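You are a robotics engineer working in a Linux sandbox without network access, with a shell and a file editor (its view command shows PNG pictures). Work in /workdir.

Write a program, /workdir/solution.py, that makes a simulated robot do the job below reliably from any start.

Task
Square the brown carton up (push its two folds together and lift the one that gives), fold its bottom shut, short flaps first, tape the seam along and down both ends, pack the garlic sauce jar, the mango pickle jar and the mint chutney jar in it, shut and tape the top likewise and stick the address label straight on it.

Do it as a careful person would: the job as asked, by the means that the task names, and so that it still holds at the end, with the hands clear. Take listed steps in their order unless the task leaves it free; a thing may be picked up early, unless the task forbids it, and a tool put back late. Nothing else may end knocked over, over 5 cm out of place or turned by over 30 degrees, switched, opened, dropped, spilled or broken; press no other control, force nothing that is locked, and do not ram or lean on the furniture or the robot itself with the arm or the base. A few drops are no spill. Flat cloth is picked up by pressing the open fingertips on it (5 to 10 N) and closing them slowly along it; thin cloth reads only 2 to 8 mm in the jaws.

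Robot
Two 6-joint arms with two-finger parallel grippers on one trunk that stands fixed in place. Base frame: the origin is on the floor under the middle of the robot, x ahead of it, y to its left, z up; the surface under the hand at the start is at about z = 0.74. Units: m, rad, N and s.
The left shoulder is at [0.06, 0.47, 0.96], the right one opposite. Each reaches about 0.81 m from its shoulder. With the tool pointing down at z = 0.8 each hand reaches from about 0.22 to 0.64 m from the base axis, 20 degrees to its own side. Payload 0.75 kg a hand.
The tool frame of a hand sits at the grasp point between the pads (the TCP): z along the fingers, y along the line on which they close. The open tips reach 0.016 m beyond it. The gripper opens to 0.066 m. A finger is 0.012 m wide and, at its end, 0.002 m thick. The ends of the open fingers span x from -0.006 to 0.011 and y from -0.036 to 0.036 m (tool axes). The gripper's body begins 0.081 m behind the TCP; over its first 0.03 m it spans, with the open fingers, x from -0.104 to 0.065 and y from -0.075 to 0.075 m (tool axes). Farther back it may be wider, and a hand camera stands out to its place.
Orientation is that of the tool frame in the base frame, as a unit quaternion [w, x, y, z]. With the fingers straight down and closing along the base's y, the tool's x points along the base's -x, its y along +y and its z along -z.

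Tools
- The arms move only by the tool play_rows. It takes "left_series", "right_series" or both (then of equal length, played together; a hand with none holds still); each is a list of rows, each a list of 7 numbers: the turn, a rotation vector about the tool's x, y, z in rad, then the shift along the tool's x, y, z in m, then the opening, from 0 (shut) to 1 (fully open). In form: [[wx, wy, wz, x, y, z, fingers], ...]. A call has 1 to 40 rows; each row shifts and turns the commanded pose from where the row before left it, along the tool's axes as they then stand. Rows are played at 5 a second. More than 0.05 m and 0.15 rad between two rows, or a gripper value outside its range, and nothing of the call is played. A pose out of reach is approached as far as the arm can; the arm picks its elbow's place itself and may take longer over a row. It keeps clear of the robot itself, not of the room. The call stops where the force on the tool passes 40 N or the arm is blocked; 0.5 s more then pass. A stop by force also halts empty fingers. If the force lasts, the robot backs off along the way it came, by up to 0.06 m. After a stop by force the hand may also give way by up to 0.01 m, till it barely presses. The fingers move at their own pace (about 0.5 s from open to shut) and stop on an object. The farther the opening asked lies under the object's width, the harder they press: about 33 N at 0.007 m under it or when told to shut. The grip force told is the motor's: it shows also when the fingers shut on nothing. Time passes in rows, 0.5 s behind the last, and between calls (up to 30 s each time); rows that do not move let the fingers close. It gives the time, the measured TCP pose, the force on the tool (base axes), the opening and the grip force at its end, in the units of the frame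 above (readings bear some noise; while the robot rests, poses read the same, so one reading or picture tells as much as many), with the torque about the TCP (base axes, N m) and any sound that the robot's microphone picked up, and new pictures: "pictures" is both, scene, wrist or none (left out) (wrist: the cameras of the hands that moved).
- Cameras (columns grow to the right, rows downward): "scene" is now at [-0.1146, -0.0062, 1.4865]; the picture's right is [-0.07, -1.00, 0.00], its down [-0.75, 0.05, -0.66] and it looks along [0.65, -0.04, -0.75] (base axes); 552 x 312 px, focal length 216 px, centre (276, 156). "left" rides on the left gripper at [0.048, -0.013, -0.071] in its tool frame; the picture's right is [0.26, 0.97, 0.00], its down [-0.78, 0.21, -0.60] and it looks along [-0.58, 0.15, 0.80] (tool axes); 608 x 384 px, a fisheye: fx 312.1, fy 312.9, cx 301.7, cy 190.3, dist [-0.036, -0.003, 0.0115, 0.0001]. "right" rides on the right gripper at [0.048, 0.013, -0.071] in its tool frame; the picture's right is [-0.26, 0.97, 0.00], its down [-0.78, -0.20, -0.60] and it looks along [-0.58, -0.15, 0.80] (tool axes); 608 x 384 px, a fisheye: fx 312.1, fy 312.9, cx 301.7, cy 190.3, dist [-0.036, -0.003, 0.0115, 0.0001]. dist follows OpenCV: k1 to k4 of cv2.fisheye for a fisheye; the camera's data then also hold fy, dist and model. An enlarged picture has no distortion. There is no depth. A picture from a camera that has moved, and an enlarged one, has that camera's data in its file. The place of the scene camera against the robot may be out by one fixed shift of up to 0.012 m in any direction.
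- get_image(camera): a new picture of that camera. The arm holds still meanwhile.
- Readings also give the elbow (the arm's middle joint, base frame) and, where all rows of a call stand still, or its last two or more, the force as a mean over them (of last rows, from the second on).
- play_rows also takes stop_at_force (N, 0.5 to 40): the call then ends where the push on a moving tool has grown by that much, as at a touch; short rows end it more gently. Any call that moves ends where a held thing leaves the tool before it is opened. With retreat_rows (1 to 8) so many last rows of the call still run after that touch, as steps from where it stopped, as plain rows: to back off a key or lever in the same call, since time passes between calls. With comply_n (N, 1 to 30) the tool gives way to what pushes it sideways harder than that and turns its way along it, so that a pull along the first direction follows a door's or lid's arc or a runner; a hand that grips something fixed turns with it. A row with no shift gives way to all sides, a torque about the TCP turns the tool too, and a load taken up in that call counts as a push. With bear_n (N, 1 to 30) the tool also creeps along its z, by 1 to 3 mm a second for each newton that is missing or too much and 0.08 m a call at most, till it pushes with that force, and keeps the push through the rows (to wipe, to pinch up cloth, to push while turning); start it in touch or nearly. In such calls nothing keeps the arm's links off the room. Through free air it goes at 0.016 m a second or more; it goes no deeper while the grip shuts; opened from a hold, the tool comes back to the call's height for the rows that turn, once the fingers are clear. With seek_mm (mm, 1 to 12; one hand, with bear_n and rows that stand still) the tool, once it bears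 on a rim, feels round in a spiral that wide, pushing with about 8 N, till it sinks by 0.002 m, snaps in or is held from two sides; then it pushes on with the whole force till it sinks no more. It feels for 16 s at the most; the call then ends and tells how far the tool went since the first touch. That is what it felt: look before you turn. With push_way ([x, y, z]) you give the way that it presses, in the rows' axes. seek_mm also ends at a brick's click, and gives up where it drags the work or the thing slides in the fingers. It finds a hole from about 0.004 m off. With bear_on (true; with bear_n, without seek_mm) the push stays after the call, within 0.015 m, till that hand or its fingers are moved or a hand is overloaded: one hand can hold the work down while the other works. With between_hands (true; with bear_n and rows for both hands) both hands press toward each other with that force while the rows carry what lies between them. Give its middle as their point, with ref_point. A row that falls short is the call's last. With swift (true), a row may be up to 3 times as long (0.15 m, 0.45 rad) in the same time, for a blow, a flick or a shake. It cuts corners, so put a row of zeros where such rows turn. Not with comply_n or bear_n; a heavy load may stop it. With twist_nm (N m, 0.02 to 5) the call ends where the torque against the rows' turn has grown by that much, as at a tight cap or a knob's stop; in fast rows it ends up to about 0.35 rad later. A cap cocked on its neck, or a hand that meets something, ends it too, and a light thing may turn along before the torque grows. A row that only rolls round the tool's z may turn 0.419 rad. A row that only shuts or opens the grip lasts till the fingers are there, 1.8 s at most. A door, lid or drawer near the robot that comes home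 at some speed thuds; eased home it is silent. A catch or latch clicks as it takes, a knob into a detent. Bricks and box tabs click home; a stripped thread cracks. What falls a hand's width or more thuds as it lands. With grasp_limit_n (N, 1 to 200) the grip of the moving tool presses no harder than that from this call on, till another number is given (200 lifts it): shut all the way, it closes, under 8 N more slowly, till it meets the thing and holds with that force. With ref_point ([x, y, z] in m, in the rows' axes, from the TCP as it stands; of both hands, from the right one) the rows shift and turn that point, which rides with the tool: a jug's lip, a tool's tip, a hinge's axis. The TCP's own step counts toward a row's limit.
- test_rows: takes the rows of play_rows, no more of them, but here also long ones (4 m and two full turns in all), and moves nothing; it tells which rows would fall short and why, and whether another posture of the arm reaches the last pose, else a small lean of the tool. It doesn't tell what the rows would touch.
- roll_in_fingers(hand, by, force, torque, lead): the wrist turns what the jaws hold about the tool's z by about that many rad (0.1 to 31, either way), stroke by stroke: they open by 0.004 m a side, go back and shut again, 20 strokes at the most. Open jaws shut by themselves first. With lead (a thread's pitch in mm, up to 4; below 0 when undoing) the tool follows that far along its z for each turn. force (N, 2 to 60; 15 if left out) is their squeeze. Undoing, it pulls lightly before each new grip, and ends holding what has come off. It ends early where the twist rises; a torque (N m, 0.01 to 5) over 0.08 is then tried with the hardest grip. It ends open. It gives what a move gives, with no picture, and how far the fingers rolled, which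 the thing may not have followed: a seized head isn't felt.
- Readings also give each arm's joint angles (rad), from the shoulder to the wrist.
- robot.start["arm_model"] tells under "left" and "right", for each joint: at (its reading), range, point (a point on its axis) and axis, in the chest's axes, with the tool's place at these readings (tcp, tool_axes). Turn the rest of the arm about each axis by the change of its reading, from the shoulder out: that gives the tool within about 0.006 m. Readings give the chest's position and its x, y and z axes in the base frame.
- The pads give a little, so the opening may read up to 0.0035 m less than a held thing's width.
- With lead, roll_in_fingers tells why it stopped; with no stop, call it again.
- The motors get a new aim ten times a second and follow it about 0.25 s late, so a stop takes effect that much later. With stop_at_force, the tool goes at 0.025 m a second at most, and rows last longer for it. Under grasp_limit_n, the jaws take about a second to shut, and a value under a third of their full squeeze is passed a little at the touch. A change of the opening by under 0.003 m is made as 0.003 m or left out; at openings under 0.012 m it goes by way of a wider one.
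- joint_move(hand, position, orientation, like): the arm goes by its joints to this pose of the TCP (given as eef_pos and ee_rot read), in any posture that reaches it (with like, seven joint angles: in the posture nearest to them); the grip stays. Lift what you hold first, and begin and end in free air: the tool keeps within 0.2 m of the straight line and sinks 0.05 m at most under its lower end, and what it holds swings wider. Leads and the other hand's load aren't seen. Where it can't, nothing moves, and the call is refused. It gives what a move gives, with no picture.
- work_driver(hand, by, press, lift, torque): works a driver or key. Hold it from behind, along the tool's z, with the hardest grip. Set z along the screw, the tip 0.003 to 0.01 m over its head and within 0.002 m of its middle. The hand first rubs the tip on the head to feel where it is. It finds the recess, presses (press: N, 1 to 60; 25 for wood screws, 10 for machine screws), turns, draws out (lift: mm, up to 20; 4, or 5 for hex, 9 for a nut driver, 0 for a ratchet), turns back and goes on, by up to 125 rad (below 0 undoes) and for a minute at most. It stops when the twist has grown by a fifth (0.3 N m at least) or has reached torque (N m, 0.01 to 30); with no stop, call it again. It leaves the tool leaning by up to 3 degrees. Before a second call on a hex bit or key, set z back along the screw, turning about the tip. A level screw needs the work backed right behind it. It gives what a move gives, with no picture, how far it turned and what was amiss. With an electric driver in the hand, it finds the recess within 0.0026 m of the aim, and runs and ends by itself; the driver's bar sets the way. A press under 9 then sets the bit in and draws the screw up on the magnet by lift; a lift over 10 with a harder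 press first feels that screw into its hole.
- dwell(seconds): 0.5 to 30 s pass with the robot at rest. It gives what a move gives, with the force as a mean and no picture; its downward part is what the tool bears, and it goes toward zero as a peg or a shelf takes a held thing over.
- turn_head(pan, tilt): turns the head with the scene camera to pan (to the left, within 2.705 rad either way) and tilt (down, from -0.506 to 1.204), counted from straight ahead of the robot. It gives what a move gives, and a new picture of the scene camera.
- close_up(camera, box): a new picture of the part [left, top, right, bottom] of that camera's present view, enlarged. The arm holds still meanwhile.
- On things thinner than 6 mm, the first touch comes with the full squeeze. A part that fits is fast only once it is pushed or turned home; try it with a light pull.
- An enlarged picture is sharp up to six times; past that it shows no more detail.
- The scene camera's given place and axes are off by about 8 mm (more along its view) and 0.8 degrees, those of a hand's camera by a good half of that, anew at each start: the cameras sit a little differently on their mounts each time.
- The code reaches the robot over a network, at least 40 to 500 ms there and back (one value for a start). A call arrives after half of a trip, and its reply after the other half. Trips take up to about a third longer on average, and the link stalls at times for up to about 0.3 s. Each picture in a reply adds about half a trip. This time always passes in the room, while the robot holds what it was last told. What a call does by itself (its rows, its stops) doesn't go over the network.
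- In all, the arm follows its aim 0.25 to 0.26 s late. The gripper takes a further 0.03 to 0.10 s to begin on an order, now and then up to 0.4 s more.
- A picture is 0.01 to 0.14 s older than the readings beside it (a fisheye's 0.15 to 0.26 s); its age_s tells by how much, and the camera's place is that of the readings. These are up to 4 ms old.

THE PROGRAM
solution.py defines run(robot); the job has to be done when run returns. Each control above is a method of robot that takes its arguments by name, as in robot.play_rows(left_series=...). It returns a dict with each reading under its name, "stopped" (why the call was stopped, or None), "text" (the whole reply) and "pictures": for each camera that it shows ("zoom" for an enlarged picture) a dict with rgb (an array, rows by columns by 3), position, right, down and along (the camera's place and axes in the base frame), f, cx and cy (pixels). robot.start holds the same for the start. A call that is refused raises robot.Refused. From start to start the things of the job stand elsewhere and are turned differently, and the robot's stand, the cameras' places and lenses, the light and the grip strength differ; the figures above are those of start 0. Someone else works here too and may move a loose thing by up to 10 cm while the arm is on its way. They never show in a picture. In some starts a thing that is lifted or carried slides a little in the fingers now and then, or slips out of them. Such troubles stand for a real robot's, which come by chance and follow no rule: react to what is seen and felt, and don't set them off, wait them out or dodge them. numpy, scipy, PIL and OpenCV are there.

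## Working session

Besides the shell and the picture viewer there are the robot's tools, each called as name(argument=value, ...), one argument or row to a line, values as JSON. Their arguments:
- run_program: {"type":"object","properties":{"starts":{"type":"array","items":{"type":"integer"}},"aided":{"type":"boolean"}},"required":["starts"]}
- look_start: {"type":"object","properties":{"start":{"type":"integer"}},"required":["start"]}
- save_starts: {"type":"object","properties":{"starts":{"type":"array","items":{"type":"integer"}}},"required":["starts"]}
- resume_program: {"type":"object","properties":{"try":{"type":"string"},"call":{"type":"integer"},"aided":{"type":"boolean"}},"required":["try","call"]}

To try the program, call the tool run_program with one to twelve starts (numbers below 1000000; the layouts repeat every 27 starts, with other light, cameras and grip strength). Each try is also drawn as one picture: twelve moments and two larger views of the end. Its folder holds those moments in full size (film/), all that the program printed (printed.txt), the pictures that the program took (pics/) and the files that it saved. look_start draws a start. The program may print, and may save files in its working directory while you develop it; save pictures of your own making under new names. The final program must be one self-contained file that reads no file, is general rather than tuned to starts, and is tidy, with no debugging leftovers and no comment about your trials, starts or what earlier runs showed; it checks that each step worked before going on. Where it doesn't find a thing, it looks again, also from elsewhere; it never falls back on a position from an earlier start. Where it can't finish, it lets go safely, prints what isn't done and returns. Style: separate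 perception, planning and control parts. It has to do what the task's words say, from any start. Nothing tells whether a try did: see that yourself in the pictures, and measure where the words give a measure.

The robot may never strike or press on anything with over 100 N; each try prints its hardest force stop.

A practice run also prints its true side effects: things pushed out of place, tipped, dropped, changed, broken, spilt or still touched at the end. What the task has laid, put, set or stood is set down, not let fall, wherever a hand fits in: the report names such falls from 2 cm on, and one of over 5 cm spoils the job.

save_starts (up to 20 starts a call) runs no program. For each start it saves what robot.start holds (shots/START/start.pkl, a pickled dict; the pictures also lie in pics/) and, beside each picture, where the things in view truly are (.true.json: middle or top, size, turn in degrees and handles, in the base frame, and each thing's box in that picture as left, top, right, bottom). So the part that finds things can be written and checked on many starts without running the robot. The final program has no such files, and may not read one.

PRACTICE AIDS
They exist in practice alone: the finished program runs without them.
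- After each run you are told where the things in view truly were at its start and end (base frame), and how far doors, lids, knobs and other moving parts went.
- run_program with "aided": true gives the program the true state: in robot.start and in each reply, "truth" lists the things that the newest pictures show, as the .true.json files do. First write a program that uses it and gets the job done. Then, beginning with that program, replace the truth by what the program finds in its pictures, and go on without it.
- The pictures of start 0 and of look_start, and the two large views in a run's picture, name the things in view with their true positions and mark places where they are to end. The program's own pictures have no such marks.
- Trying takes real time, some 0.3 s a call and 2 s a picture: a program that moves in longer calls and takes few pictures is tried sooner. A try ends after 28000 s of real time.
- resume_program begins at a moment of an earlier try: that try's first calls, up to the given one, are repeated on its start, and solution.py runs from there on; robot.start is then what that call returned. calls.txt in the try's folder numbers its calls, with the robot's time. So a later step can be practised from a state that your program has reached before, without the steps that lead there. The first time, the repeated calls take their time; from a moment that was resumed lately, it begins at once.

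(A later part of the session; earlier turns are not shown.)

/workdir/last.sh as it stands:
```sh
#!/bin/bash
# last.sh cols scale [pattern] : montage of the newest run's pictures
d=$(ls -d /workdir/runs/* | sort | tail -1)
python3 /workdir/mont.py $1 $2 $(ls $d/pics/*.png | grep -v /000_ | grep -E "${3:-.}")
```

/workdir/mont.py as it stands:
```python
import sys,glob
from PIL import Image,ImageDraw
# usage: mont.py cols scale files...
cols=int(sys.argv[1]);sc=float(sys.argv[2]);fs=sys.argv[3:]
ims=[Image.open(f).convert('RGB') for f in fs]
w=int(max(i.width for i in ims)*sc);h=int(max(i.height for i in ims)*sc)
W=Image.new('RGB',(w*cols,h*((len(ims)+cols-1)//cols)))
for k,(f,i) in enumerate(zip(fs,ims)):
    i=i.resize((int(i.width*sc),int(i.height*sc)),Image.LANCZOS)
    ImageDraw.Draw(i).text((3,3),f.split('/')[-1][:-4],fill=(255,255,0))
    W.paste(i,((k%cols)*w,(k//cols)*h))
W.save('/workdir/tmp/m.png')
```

run_program(
  starts=[0],
  aided=true,
)

```text
start 0: the program ran to its end; ended at 27 s after 19 calls; force stops 0; side effects: tape gun is still touched; picture: runs/028_start0/film.png
truly, at the start (base frame, m): brown carton middle [0.442, -0.068, 0.742], turned -69.0 degrees; garlic sauce jar middle [0.42, 0.348, 0.782], turned -90.0 degrees; brown carton inside top [0.401, -0.085, 0.813], turned -69.0 degrees; mango pickle jar middle [0.42, 0.268, 0.782], turned -90.0 degrees; mint chutney jar middle [0.42, 0.188, 0.782], turned -90.0 degrees; address label middle [0.56, 0.224, 0.815], turned -101.0 degrees; brown carton left bottom flap middle [0.353, -0.066, 0.748], turned to 0.0 degrees (shut 90.0, open 0.0); brown carton front bottom flap middle [0.362, -0.1, 0.742], turned to 0.0 degrees (shut 90.0, open 0.0); brown carton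 left wall middle [0.429, -0.036, 0.748], turned to 2.0 degrees (shut 90.0, open 0.0); brown carton left top flap middle [0.506, -0.006, 0.748], turned to 0.0 degrees (shut 90.0, open 0.0); brown carton front top flap middle [0.523, -0.037, 0.742], turned to 0.0 degrees (shut 90.0, open 0.0); brown carton back bottom flap middle [0.413, -0.23, 0.751], turned to 0.0 degrees (shut 90.0, open 0.0); brown carton back wall middle [0.493, -0.199, 0.751], turned to 178.0 degrees (shut 90.0, open 0.0); preserves board middle [0.42, 0.268, 0.744], turned -90.0 degrees; brown carton back top flap middle [0.574, -0.167, 0.751], turned to 0.0 degrees (shut 90.0, open 0.0); label feeder middle [0.592, 0.217, 0.777], turned -101.0 degrees
truly, at the end (base frame, m): brown carton middle [0.442, -0.068, 0.742], turned -69.0 degrees; garlic sauce jar middle [0.42, 0.348, 0.782], turned -90.0 degrees; brown carton inside top [0.401, -0.085, 0.813], turned -69.0 degrees; mango pickle jar middle [0.42, 0.268, 0.782], turned -90.0 degrees; mint chutney jar middle [0.42, 0.188, 0.782], turned -90.0 degrees; address label middle [0.56, 0.224, 0.815], turned -101.0 degrees; red tape gun middle [0.493, -0.213, 0.923], turned -40.0 degrees; brown carton back wall middle [0.493, -0.199, 0.751], turned to 178.0 degrees (shut 90.0, open 0.0); brown carton back bottom flap middle [0.413, -0.23, 0.751], turned to 0.0 degrees (shut 90.0, open 0.0); brown carton back top flap middle [0.574, -0.167, 0.751], turned to 0.0 degrees (shut 90.0, open 0.0); brown carton front bottom flap middle [0.362, -0.1, 0.742], turned to 0.0 degrees (shut 90.0, open 0.0); brown carton left wall middle [0.429, -0.036, 0.748], turned to 2.0 degrees (shut 90.0, open 0.0); brown carton left bottom flap middle [0.353, -0.066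, 0.748], turned to 0.0 degrees (shut 90.0, open 0.0); brown carton front top flap middle [0.523, -0.037, 0.742], turned to 0.0 degrees (shut 90.0, open 0.0); brown carton left top flap middle [0.506, -0.006, 0.748], turned to 0.0 degrees (shut 90.0, open 0.0); preserves board middle [0.42, 0.268, 0.744], turned -90.0 degrees
truly, parts that move: brown carton left bottom flap turns from 90 (shut) to 0 (open) degrees: 0 at the start, 0 to 0 on the way, 0 at the end; brown carton front bottom flap turns from 90 (shut) to 0 (open) degrees: 0 at the start, 0 to 0 on the way, 0 at the end; brown carton left wall turns from 90 (shut) to 0 (open) degrees: 2 at the start, 2 to 2 on the way, 2 at the end; brown carton left top flap turns from 90 (shut) to 0 (open) degrees: 0 at the start, 0 to 0 on the way, 0 at the end; brown carton front top flap turns from 90 (shut) to 0 (open) degrees: 0 at the start, 0 to 0 on the way, 0 at the end; brown carton back bottom flap turns from 90 (shut) to 0 (open) degrees: 0 at the start, 0 to 0 on the way, 0 at the end; brown carton back wall turns from 90 (shut) to 0 (open) degrees: 178 at the start, 178 to 178 on the way, 178 at the end; brown carton back top flap turns from 90 (shut) to 0 (open) degrees: 0 at the start, 0 to 0 on the way, 0 at the end
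at sq=2  C[0.442, -0.068, 0.742] y-69 t0 r e[-3  0 -3] F[-8  1  7]
gap 0.023 33.3
lifted sq=2  C[0.442, -0.068, 0.742] y-69 t0 r e[-5  1 -6] F[ -2   0 -15]
{'name': 'red tape gun', 'centre': [0.482, -0.49, 0.878], 'size': [0.307, 0.125, 0.058], 'yaw': 16.0, 'tilt': 14, 'foot_top_z': [0.809, 0.946], 'handles': [[0.399, -0.533, 0.897]]} [ 0.0007  0.0068  0.0094 -0.0078  0.0013  0.0079]
-1.097406808007014 [ 0.9773  0.1399  2.0011 -1.8288  0.7056 -1.9286] [-0.2745 -0.3465  1.9824  0.2471  1.1399 -0.6158]
[ 0.5769 -0.4955  1.067 ]
[ 0.5723 -0.4338  1.0187]
[ 0.5533 -0.3799  0.9682]
[ 0.5254 -0.3413  0.9199]
[ 0.498  -0.3205  0.8796]
[ 0.4812 -0.3124  0.8533]
[ 0.4808 -0.3049  0.8454]
[ 0.4945 -0.282   0.8569]
[ 0.51  -0.23   0.885]
over sq=2  C[0.442, -0.068, 0.742] y-69 t0 r e[ 0 -2 -7] F[1 3 1]
{'name': 'red tape gun', 'centre': [0.479, -0.191, 0.992], 'size': [0.307, 0.125, 0.058], 'yaw': -42.0, 'tilt': 99, 'foot_top_z': [0.843, 1.142], 'handles': [[0.42, -0.133, 1.039]]}
near sq=2  C[0.442, -0.068, 0.742] y-69 t0 r e[ 0 -2 -1] F[1 0 3]
{'name': 'red tape gun', 'centre': [0.493, -0.213, 0.924], 'size': [0.307, 0.125, 0.058], 'yaw': -40.0, 'tilt': 101, 'foot_top_z': [0.764, 1.083], 'handles': [[0.438, -0.161, 0.981]]} [-0.0014  0.0016  0.0082  0.0037 -0.003   0.0191]
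saved near t 26.5
```

```bash
cd /workdir; ./last.sh 3 0.72
```

```text
(no output)
```

View /workdir/tmp/m.png

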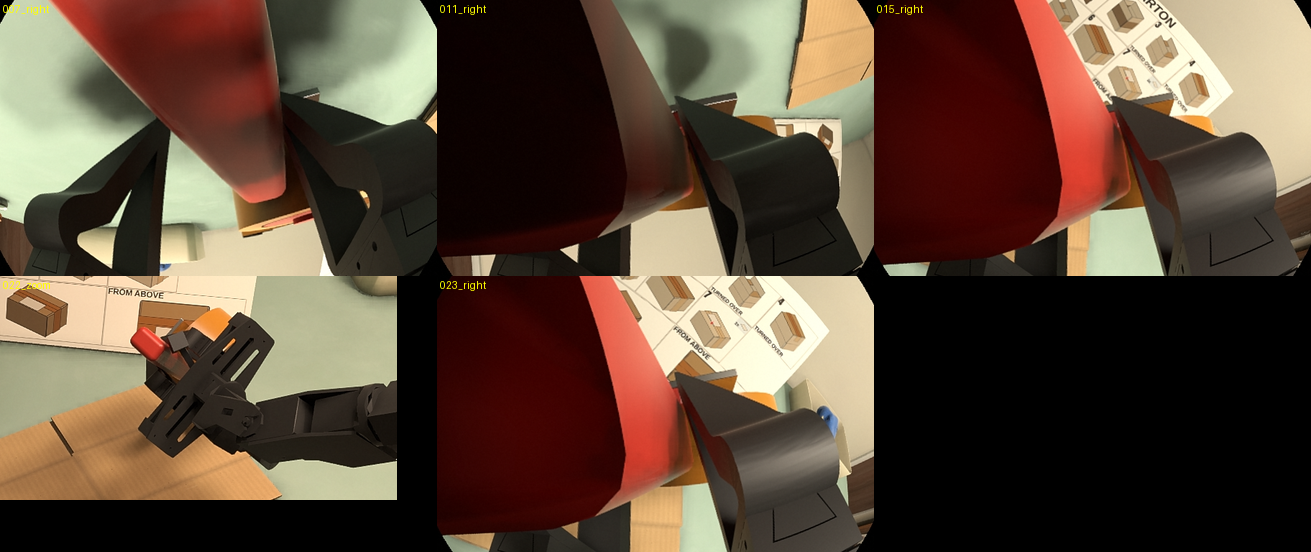

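```bash
cd /workdir && ls && ls src tmp runs | head -150
```

```text
__pycache__
dev.py
fake.py
last.sh
lib.py
mont.py
pics
runs
shots
solution.py
src
start0
tmp
runs:
003_start0
004_start0
005_start0
006_start0
007_start0
008_start0
009_start0
010_start0
011_start0
012_start0
013_start0
014_start0
014_start1
015_start0
016_start0
017_start0
018_start0
018_start1
018_start2
019_start0
020_start0
021_start0
022_start0
023_start0
024_start0
025_start0
026_start0
027_start0
028_start0

src:
__pycache__
a_geometry.py
b_control.py

tmp:
an.py
exp_pop.py
exp_vlift.py
fr.py
fr2.py
gp.py
h.py
m.png
m1.png
m2.png
near.pkl
reach.py
```

```bash
cd /workdir && cat src/a_geometry.py src/b_control.py
```

```text
import cv2
import numpy as np
from scipy.optimize import least_squares
from scipy.spatial.transform import Rotation

# ======================================================================
# Geometry
# ======================================================================

X, Y, Z = np.eye(3)
HANDS = ("left", "right")


class Trouble(Exception):
    """A step could not be done."""


def unit(v):
    v = np.asarray(v, float)
    return v / np.linalg.norm(v)


def level(v):
    """The horizontal unit vector under v."""
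    return unit([v[0], v[1], 0.0])


def rot(axis, degrees):
    return Rotation.from_rotvec(unit(axis) * np.radians(degrees)).as_matrix()


def rot_exp(v):
    return Rotation.from_rotvec(np.asarray(v, float)).as_matrix()


def rot_log(R):
    return Rotation.from_matrix(R).as_rotvec()


def heading(degrees):
    return rot(Z, degrees) @ X


def yaw_of(v):
    return float(np.degrees(np.arctan2(v[1], v[0])))


def pose(p, R):
    T = np.eye(4)
    T[:3, :3], T[:3, 3] = R, p
    return T


def axes(z, y=None, x=None):
    """Tool axes with the fingers along z, and y or x as near as can be to the one given."""
    z = unit(z)
    if y is None:
        y = np.cross(z, x)
    y = np.asarray(y, float)
    y = unit(y - z * (y @ z))
    return np.column_stack([np.cross(y, z), y, z])


def lean(toward, degrees):
    """A finger direction that points down and, by this angle, toward a level direction."""
    t = np.radians(degrees)
    return np.asarray(toward) * np.sin(t) - Z * np.cos(t)


def put(spot, point, R):
    """The tool pose with axes R that brings a spot of the tool to a point of the room."""
    return pose(np.asarray(point) - R @ np.asarray(spot, float), R)


def apply(T, p):
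    return np.asarray(p, float) @ T[:3, :3].T + T[:3, 3]


def shifted(T, d):
    return pose(T[:3, 3] + d, T[:3, :3])


def turned(T, R, about):
    return pose(about + R @ (T[:3, 3] - about), R @ T[:3, :3])


def blend(A, B, t):
    turn = rot_log(A[:3, :3].T @ B[:3, :3])
    return pose(A[:3, 3] + (B[:3, 3] - A[:3, 3]) * t, A[:3, :3] @ rot_exp(turn * t))


def apart(A, B):
    """Distance and angle between two poses."""
    return np.linalg.norm(B[:3, 3] - A[:3, 3]), np.linalg.norm(rot_log(A[:3, :3].T @ B[:3, :3]))


# ======================================================================
# Arm model
# ======================================================================

SHOULDER = {"left": np.array([0.06, 0.47, 0.96]), "right": np.array([0.06, -0.47, 0.96])}
MIRROR = {"left": -1.0, "right": 1.0}
UPPER_ARM, FOREARM, HAND_LENGTH, ELBOW_SET = 0.3059, 0.300, 0.1997, np.arctan2(0.06, 0.3)
JOINT_LOW = np.array([-3.054, -1.815, 0.035, -3.054, -1.8326, -3.054])
JOINT_HIGH = np.array([3.054, 1.2217, 3.106, 3.054, 2.199, 3.054])
JAW = 0.066
TIP = 0.016


def _rz(a):
    c, s = np.cos(a), np.sin(a)
    return np.array([[c, -s, 0], [s, c, 0], [0, 0, 1]])


def _ry(a):
    c, s = np.cos(a), np.sin(a)
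    return np.array([[c, 0, s], [0, 1, 0], [-s, 0, c]])


def links(hand, q):
    """Elbow, wrist and tool pose at the joint angles q."""
    m = MIRROR[hand]
    waist = _rz(m * q[0])
    elbow = SHOULDER[hand] + waist @ _ry(q[1] + ELBOW_SET)[:, 2] * UPPER_ARM
    fore = waist @ _ry(q[1] + q[2])
    wrist = elbow + fore[:, 2] * FOREARM
    R = fore @ _rz(m * q[3]) @ _ry(q[4]) @ _rz(m * q[5])
    return elbow, wrist, pose(wrist + R[:, 2] * HAND_LENGTH, R)


def forward(hand, q):
    return links(hand, q)[2]


def postures(hand, T):
    """The joint angles that reach a pose: wrist bent forward first, then backward."""
    m = MIRROR[hand]
    d = T[:3, 3] - T[:3, 2] * HAND_LENGTH - SHOULDER[hand]
    reach = np.linalg.norm(d)
    if not 0.12 < reach < UPPER_ARM + FOREARM - 0.002:
        return []
    waist, pitch = np.arctan2(d[1], d[0]), np.arctan2(np.hypot(d[0], d[1]), d[2])
    upper = pitch - np.arccos((UPPER_ARM**2 + reach**2 - FOREARM**2) / (2 * UPPER_ARM * reach))
    fore = pitch + np.arccos((FOREARM**2 + reach**2 - UPPER_ARM**2) / (2 * FOREARM * reach))
    M = (_rz(waist) @ _ry(fore)).T @ T[:3, :3]
    return [np.array([m * waist, upper - ELBOW_SET, fore - upper + ELBOW_SET,
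                      m * np.arctan2(s * M[1, 2], s * M[0, 2]), s * np.arccos(np.clip(M[2, 2], -1, 1)),
                      m * np.arctan2(s * M[2, 1], -s * M[2, 0])]) for s in (1, -1)]


def inverse(hand, T, near):
    """The joint angles for a pose that follow on from the angles near, or None."""
    found = postures(hand, T)
    for q in found:
        q[[3, 5]] += 2 * np.pi * np.round((near - q)[[3, 5]] / (2 * np.pi))
    return min(found, key=lambda q: np.abs(q - near).sum(), default=None)


def within_limits(q, margin=0.03):
    return q is not None and (q > JOINT_LOW + margin).all() and (q < JOINT_HIGH - margin).all()


def joint_lag(hand, q):
    """How far the soft joints rest from their command: the sag, and half the friction band."""
    m = MIRROR[hand]
    elbow, wrist, T = links(hand, q)
    out = _rz(m * q[0])[:, 0]
    upper, fore, tool = (elbow - SHOULDER[hand]) @ out, (wrist - elbow) @ out, T[:3, 2] @ out
    frame = _rz(m * q[0]) @ _ry(q[1] + q[2])
    weight = np.cross(T[:3, 2], -Z)
    sag = [0.0, 2 + 66 * upper + 42 * fore + 4 * tool, 4.0,
           6 * m * weight @ frame[:, 2], 6 * weight @ (frame @ _rz(m * q[3]))[:, 1], 0.0]
    band = [3.0, 10.4 + 28 * upper + 15.7 * fore, 7.5, 3.3, 4.6, 3.4]
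    return np.array(sag) * 1e-3, np.array(band) * 1e-3
from a_geometry import *

# ======================================================================
# Control
# ======================================================================

ROW_SHIFT, ROW_TURN, ROWS_PER_CALL = 0.049, 0.147, 40


class Arm:
    """What one arm has been told, where it is meant to be, and the state of its joints' friction."""

    def __init__(self, hand):
        self.hand = hand
        self.command = None
        self.aim = None
        self.way = np.zeros(6)
        self.trim = np.zeros(6)
        self.opening = 1.0

    def command_for(self, q):
        """The pose to command so that the joints come to rest at q."""
        self.way = np.clip(self.way + (q - self.aim) / 0.002, -1, 1)
        self.aim = q
        sag, band = joint_lag(self.hand, q)
        wanted = q - sag + self.way * band - self.trim
        return forward(self.hand, np.clip(wanted, JOINT_LOW + 0.005, JOINT_HIGH - 0.005))


class Arms:
    """Moves both arms along joint paths and makes up for their sag and friction."""

    def __init__(self, robot):
        self.robot = robot
        self.reading = robot.start
        self.arm = {h: Arm(h) for h in HANDS}
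        self.halted = None
        for h in HANDS:
            self.arm[h].opening = min(1.0, self.gap(h) / JAW)
            self.anchor(h)

    # ---- readings

    def take(self, reply):
        if "left_eef_pos" in reply:
            self.reading = reply
        return reply

    def joints(self, hand):
        return np.array(self.reading[hand + "_joint angles"])[[0, 1, 3, 4, 5, 6]]

    def pose(self, hand):
        w, x, y, z = self.reading[hand + "_ee_rot"]
        return pose(self.reading[hand + "_eef_pos"], Rotation.from_quat([x, y, z, w]).as_matrix())

    def aim(self, hand):
        return forward(hand, self.arm[hand].aim)

    def miss(self, hand):
        """From where the tool is meant to be to where it is."""
        return self.pose(hand)[:3, 3] - self.aim(hand)[:3, 3]

    def gap(self, hand):
        return self.reading[hand + "_finger_gap"]

    # ---- motion

    def anchor(self, hand):
        """Make the arm's commanded pose known again by sending it to where it is."""
        T = self.pose(hand)
        x, y, z, w = Rotation.from_matrix(T[:3, :3]).as_quat()
        self.take(self.robot.joint_move(hand=hand, position=T[:3, 3].tolist(), orientation=[w, x, y, z],
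                                        like=self.reading[hand + "_joint angles"]))
        self._restart(hand, T)

    def _restart(self, hand, command):
        arm = self.arm[hand]
        arm.command, arm.aim, arm.way = command, self.joints(hand), np.zeros(6)

    def play(self, paths, **options):
        """Play lists of (joint angles, opening), one for each moving hand. False if the arms were halted."""
        rows = {h: [] for h in paths}
        for i in range(max(map(len, paths.values()))):
            steps = {h: path[min(i, len(path) - 1)] for h, path in paths.items()}
            goals = {h: self.arm[h].command_for(q) for h, (q, _) in steps.items()}
            spans = [apart(self.arm[h].command, T) for h, T in goals.items()]
            parts = int(max(max(d / ROW_SHIFT, a / ROW_TURN) for d, a in spans)) + 1
            for h, goal in goals.items():
                arm = self.arm[h]
                arm.opening = float(np.clip(steps[h][1], 0, 1))
                for k in range(parts):
                    T = blend(arm.command, goal, 1 / (parts - k))
                    D = np.linalg.inv(arm.command) @ T
                    rows[h].append([*rot_log(D[:3, :3]).tolist(), *D[:3, 3].tolist(), arm.opening])
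                    arm.command = T
        self.halted = None
        for i in range(0, len(next(iter(rows.values()))), ROWS_PER_CALL):
            series = {h + "_series": r[i:i + ROWS_PER_CALL] for h, r in rows.items()}
            reply = self.take(self.robot.play_rows(**series, **options))
            if reply["stopped"] or "out of reach" in reply["text"]:
                self.halted = reply["stopped"] or "out of reach"
                for h in paths:
                    self.anchor(h)
                return False
        return True

    def solve(self, hand, poses):
        """The joint path through these poses from the arm's present aim."""
        q, path = self.arm[hand].aim, []
        for T in poses:
            q = inverse(hand, T, q)
            if not within_limits(q, 0.0):
                raise Trouble(f"the {hand} hand cannot reach {T[:3, 3].round(3)}")
            path.append(q)
        return path

    def follow(self, left=None, right=None, grips=None, **options):
        """Lead the hands through lists of poses, a row for each; grips holds an opening or a list of them."""
        paths = {}
        for h, poses in zip(HANDS, (left, right)):
            grip = (grips or {}).get(h)
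            if poses is None and grip is None:
                continue
            qs = self.solve(h, poses) if poses is not None else [self.arm[h].aim]
            grip = self.arm[h].opening if grip is None else grip
            paths[h] = list(zip(qs, np.broadcast_to(grip, len(qs))))
        return self.play(paths, **options)

    def move(self, left=None, right=None, speed=0.2, grips=None, **options):
        """Move the hands along straight lines, so that they arrive together."""
        goals = {h: T for h, T in zip(HANDS, (left, right)) if T is not None}
        spans = [apart(self.aim(h), T) for h, T in goals.items()]
        n = int(max(max(d * 5 / speed, a / 0.13) for d, a in spans)) + 1
        lines = {h: [blend(self.aim(h), T, (i + 1) / n) for i in range(n)] for h, T in goals.items()}
        return self.follow(**lines, grips=grips, **options)

    def swing(self, left=None, right=None, grips=None):
        """Move the arms by their joints, through lists of joint angles."""
        paths = {}
        for h, stops in zip(HANDS, (left, right)):
            if stops is None:
                continue
            q, path = self.arm[h].aim, []
            for goal in stops:
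                samples = [forward(h, q + (goal - q) * t) for t in np.linspace(0, 1, 11)]
                pace = max(max(d / 0.04, a / 0.13) for d, a in map(apart, samples, samples[1:])) * 10
                n = int(max(pace, np.abs(goal - q).max() / 0.2)) + 1
                path += [q + (goal - q) * (i + 1) / n for i in range(n)]
                q = goal
            paths[h] = [(q, (grips or {}).get(h, self.arm[h].opening)) for q in path]
        return self.play(paths)

    def grip(self, left=None, right=None, **options):
        wanted = {h: g for h, g in zip(HANDS, (left, right)) if g is not None}
        return self.play({h: [(self.arm[h].aim, g)] for h, g in wanted.items()}, **options)

    def settle(self, hand, back=0.01 * Z, within=0.0015, along=None, tries=4):
        """Bring a hand in free air to its aim: learn what it misses by, draw back and come again."""
        arm, goal = self.arm[hand], self.aim(hand)
        for _ in range(tries):
            miss = self.miss(hand)
            if (np.linalg.norm(miss) if along is None else abs(miss @ along)) < within:
                return True
            arm.trim += 0.7 * (self.joints(hand) - arm.aim)
            self.follow(**{hand: [shifted(goal, back * k) for k in (1, 0.4, 0)]})
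        return False

    def rest(self, *hands):
        """Let hands stay where they are, held by their joints' friction and pressing on nothing."""
        for h in hands:
            self.arm[h].aim, self.arm[h].way = self.joints(h), np.zeros(6)
        self.play({h: [(self.arm[h].aim, self.arm[h].opening)] for h in hands})
```

```bash
cd /workdir && cat dev.py solution.py fake.py last.sh
```

```text
import sys,time,pickle
sys.path.insert(0,'/workdir/src')
from b_control import *
from lib import project,ray,hit
np.set_printoptions(precision=4,suppress=True,linewidth=170)
class Dev(Arms):
    def __init__(s,robot,state=None):
        s.truth={};s.scene=robot.start.get('pictures',{}).get('scene');s.take(robot.start);s.ncall=0
        if state is None: Arms.__init__(s,robot)
        else:
            s.robot=robot;s.halted=None;d=pickle.load(open(state,'rb'));s.arm=d['arm'];s.scene=d['scene'];s.truth={**d['truth'],**s.truth};s.mem=d.get('mem')
    def take(s,r):
        for t in r.get('truth') or []: s.truth[t['name']]=t
        if 'left_eef_pos' in r: s.reading=r
        return r
    def save(s,name,/,**mem):
        pickle.dump(dict(arm=s.arm,scene={k:v for k,v in s.scene.items() if k!='rgb'},truth=s.truth,mem=mem),open(name+'.pkl','wb'));print('saved',name,'t',s.reading['time_s'])
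    def play(s,paths,**kw):
        ok=Arms.play(s,paths,**kw)
        if not ok:print('HALTED',s.halted[:150])
        return ok
    def zoom(s,P,half=0.25):
        c=s.scene;u,v=project(c,P);w=half*c['f']/np.linalg.norm(np.asarray(P)-c['position']);h=w*312/552
        return s.take(s.robot.close_up(camera='scene',box=[float(max(0,u-w)),float(max(0,v-h)),float(min(552,u+w)),float(min(312,v+h))]))
    def pic(s,cam): return s.take(s.robot.get_image(camera=cam))['pictures'][cam]
    def sq(s):
        for t in s.reading.get('truth') or []:
            if t['name'] in('brown carton left wall','brown carton right wall'):return t['now']
            if t['name']=='brown carton back wall':return 180-t['now']
        return -1
    def st(s,tag='',hands=HANDS):
        T=s.reading.get('truth') or []
        D={''.join(w[0] for w in t['name'].split()[2:4]):t['now'] for t in T if 'now' in t and 'flap' in t['name']}
        c=[t for t in T if t['name']=='brown carton']
        print(tag,'sq=%g'%s.sq(),' '.join('%s=%g'%(k,v) for k,v in sorted(D.items()) if abs(v)>1),*['C%s y%g t%g'%(t['centre'],t['yaw'],t['tilt']) for t in c],*['%s e%s F%s'%(h[0],np.round(s.miss(h)*1e3).astype(int),np.round(s.reading[h+'_wrist_force']).astype(int)) for h in hands])
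    def cframe(s):
        c=s.truth['brown carton'];C=np.array(c['centre']);C[2]=0.74;u=heading(c['yaw']);return C,u,np.cross(Z,u)
    def goto(s,left=None,right=None,grips=None):
        return s.swing(**{h:[postures(h,T)[0]] for h,T in zip(HANDS,(left,right)) if T is not None},grips=grips)
def campose(h,pos,tgt,near=None):
    m=1 if h=='right' else -1
    Rt=np.column_stack([unit([-0.26*m,0.97,0]),unit([-0.78,-0.2*m,-0.6]),unit([-0.58,-0.15*m,0.8])])
    al=unit(np.asarray(tgt)-pos);best=None
    for k in range(0,360,10):
        dn=rot(al,k)@unit(np.cross(al,[0.3,0.9,0.1]));Rw=np.column_stack([np.cross(dn,al),dn,al])
        U,_,V=np.linalg.svd(Rw@Rt.T);T=put([0.048,0.013*m,-0.071],pos,U@V)
        for q in postures(h,T)[:1]:
            if within_limits(q,0.1):
                c=T[2,2]+0.1*abs(q[5])+0.1*abs(q[3])
                if best is None or c<best[0]:best=(c,T)
def best_posture(h,poses):
    best=None
    for q0 in postures(h,poses[0]):
        q=q0;m=9
        for T in poses:
            q=inverse(h,T,q)
            if q is None:m=-9;break
            m=min(m,(q-JOINT_LOW).min(),(JOINT_HIGH-q).min(),abs(q[4])-0.1)
        if best is None or m>best[0]:best=(m,q0)
    return best
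ROLLER=np.array([0.1415,-0.0505,0])
def gunpose(p,s,psi):
    t=np.radians(psi);gg=-(np.cos(t)*s+np.sin(t)*Z);ll=-np.sin(t)*s+np.cos(t)*Z
    return put(ROLLER,p,np.column_stack([gg,ll,np.cross(gg,ll)]))
import sys
sys.path.insert(0,'/workdir')
from dev import *
def run(robot):
    b=Dev(robot)
    c=np.array([0.477,-0.486,0.767]);g=heading(16);l=np.cross(Z,g)
    G0=pose(c,np.column_stack([g,l,Z]))
    H=pose([-0.048,-0.017,-0.005],axes(lean(X,25),y=Y))
    b.goto(right=shifted(G0@H,0.12*Z),grips={'right':0.75})
    b.move(right=shifted(G0@H,0.02*Z));b.settle('right');b.move(right=G0@H,speed=0.05);b.st('at',['right']);b.pic('right')
    b.grip(right=0);print('gap',b.gap('right'),b.reading['right_grasp_force'])
    b.move(right=shifted(G0@H,0.12*Z),speed=0.1);b.st('lifted',['right']);print(b.truth.get('red tape gun'),b.joints('right')-b.arm['right'].aim);b.pic('right')
    b.move(right=shifted(G0@H,0.3*Z-0.05*X))
    s=heading(125);P=np.array([0.51,-0.23,0.753+0.012])
    gun=lambda p,psi:gunpose(p,s,psi)@H
    m,q=best_posture('right',[gun(P+0.12*Z,40),gun(P,50),gun(P+0.1*s,50),gun(P+0.1*s,90),gun(P+0.1*s,125)]);print(m,q,b.arm['right'].aim)
    for t in np.linspace(0,1,9):print(apply(forward('right',b.arm['right'].aim*(1-t)+q*t)@np.linalg.inv(H),ROLLER))
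    b.swing(right=[q]);b.st('over',['right']);print(b.truth.get('red tape gun'));b.pic('right')
    b.move(right=gun(P+0.03*Z,50));b.settle('right');b.st('near',['right']);print(b.truth.get('red tape gun'),b.arm['right'].trim);b.zoom(P+0.08*Z,0.25);b.pic('right')
    b.save('near',H=H,s=s,P=P)
"""Kinematic dry run of solution.py: python3 fake.py START [state.pkl]"""
import sys,pickle,json,runpy,os
sys.path.insert(0,'/workdir')
from dev import *
class Fake:
    class Refused(Exception):pass
    def __init__(s,n,state=None):
        s.start=pickle.load(open(f'/workdir/shots/{n}/start.pkl','rb'));s.t=0;s.calls=0
        th={}
        for c in('left','right','scene'):
            for t in json.load(open(f'/workdir/shots/{n}/pics/000_{c}.true.json'))['things']:th[t['name']]=t
        s.truth=list(th.values());s.start['truth']=s.truth
        s.q={h:np.array(s.start[h+'_joint angles'])[[0,1,3,4,5,6]] for h in HANDS};s.g={h:1 for h in HANDS}
        s.T={h:forward(h,s.q[h]) for h in HANDS};s.way={h:np.zeros(6) for h in HANDS};s.m=dict(s.q)
        if state:
            d=pickle.load(open(state,'rb'));s.truth=list(d['truth'].values())
            for h in HANDS:
                a=d['arm'][h];s.T[h]=a.command;s.q[h]=inverse(h,a.command,a.aim);s.g[h]=a.opening;s.m[h]=a.aim.copy()
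            s.start={**s.start,**s.reply()}
    def reply(s,**k):
        r=dict(time_s=round(s.t,1),stopped=None,text='',pictures={},truth=s.truth);s.calls+=1
        for h in HANDS:
            T=forward(h,s.m[h]);x,y,z,w=Rotation.from_matrix(T[:3,:3]).as_quat()
            r.update({h+'_eef_pos':list(T[:3,3]),h+'_ee_rot':[w,x,y,z],h+'_wrist_force':[0,0,0],h+'_torque':[0,0,0],h+'_finger_gap':s.g[h]*JAW,h+'_grasp_force':0,h+'_joint angles':list(np.insert(s.m[h],2,0))})
        r.update(k);return r
    def play_rows(s,left_series=None,right_series=None,**k):
        for h,rows in zip(HANDS,(left_series,right_series)):
            for r in rows or []:
                assert len(rows)<=40 and np.linalg.norm(r[:3])<=0.15 and np.linalg.norm(r[3:6])<=0.05 and 0<=r[6]<=1,r
                s.T[h]=s.T[h]@pose(r[3:6],rot_exp(r[:3]));q=inverse(h,s.T[h],s.q[h])
                assert within_limits(q,0),(h,q)
                if np.abs(q-s.q[h]).max()>0.6:print('JUMP',h,s.q[h],q)
                s.q[h]=q;s.g[h]=r[6];sag,band=joint_lag(h,q);s.m[h]=np.clip(s.m[h],q+sag-band,q+sag+band)
        s.t+=0.2*len(left_series or right_series)+0.7
        return s.reply()
    def joint_move(s,hand,position,orientation,like=None):
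        w,x,y,z=orientation;s.T[hand]=pose(position,Rotation.from_quat([x,y,z,w]).as_matrix());s.q[hand]=inverse(hand,s.T[hand],np.array(like)[[0,1,3,4,5,6]]);s.t+=0.9;return s.reply()
    def dwell(s,seconds):s.t+=seconds;return s.reply()
    def get_image(s,camera):
        c=dict(s.start['pictures'][camera])
        if camera!='scene':
            T0=forward(camera,np.array(pickle.load(open('/workdir/shots/0/start.pkl','rb'))[camera+'_joint angles'])[[0,1,3,4,5,6]]);c=dict(pickle.load(open('/workdir/shots/0/start.pkl','rb'))['pictures'][camera]);D=forward(camera,s.m[camera])@np.linalg.inv(T0)
            c['position']=apply(D,c['position'])
            for k in('right','down','along'):c[k]=D[:3,:3]@c[k]
        return dict(pictures={camera:c},text='')
    def close_up(s,camera,box):
        assert box[0]<box[2] and box[1]<box[3],box
        return dict(pictures={'zoom':s.get_image(camera)['pictures'][camera]},text='')
    def turn_head(s,pan,tilt):return s.reply(pictures={'scene':s.start['pictures']['scene']})
if __name__=='__main__':
    f=Fake(int(sys.argv[1]),sys.argv[2] if len(sys.argv)>2 else None);os.chdir('/workdir/tmp')
    runpy.run_path('/workdir/solution.py')['run'](f);print('dry run ok: t=%.0f calls=%d'%(f.t,f.calls))
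#!/bin/bash
# last.sh cols scale [pattern] : montage of the newest run's pictures
d=$(ls -d /workdir/runs/* | sort | tail -1)
python3 /workdir/mont.py $1 $2 $(ls $d/pics/*.png | grep -v /000_ | grep -E "${3:-.}")
```

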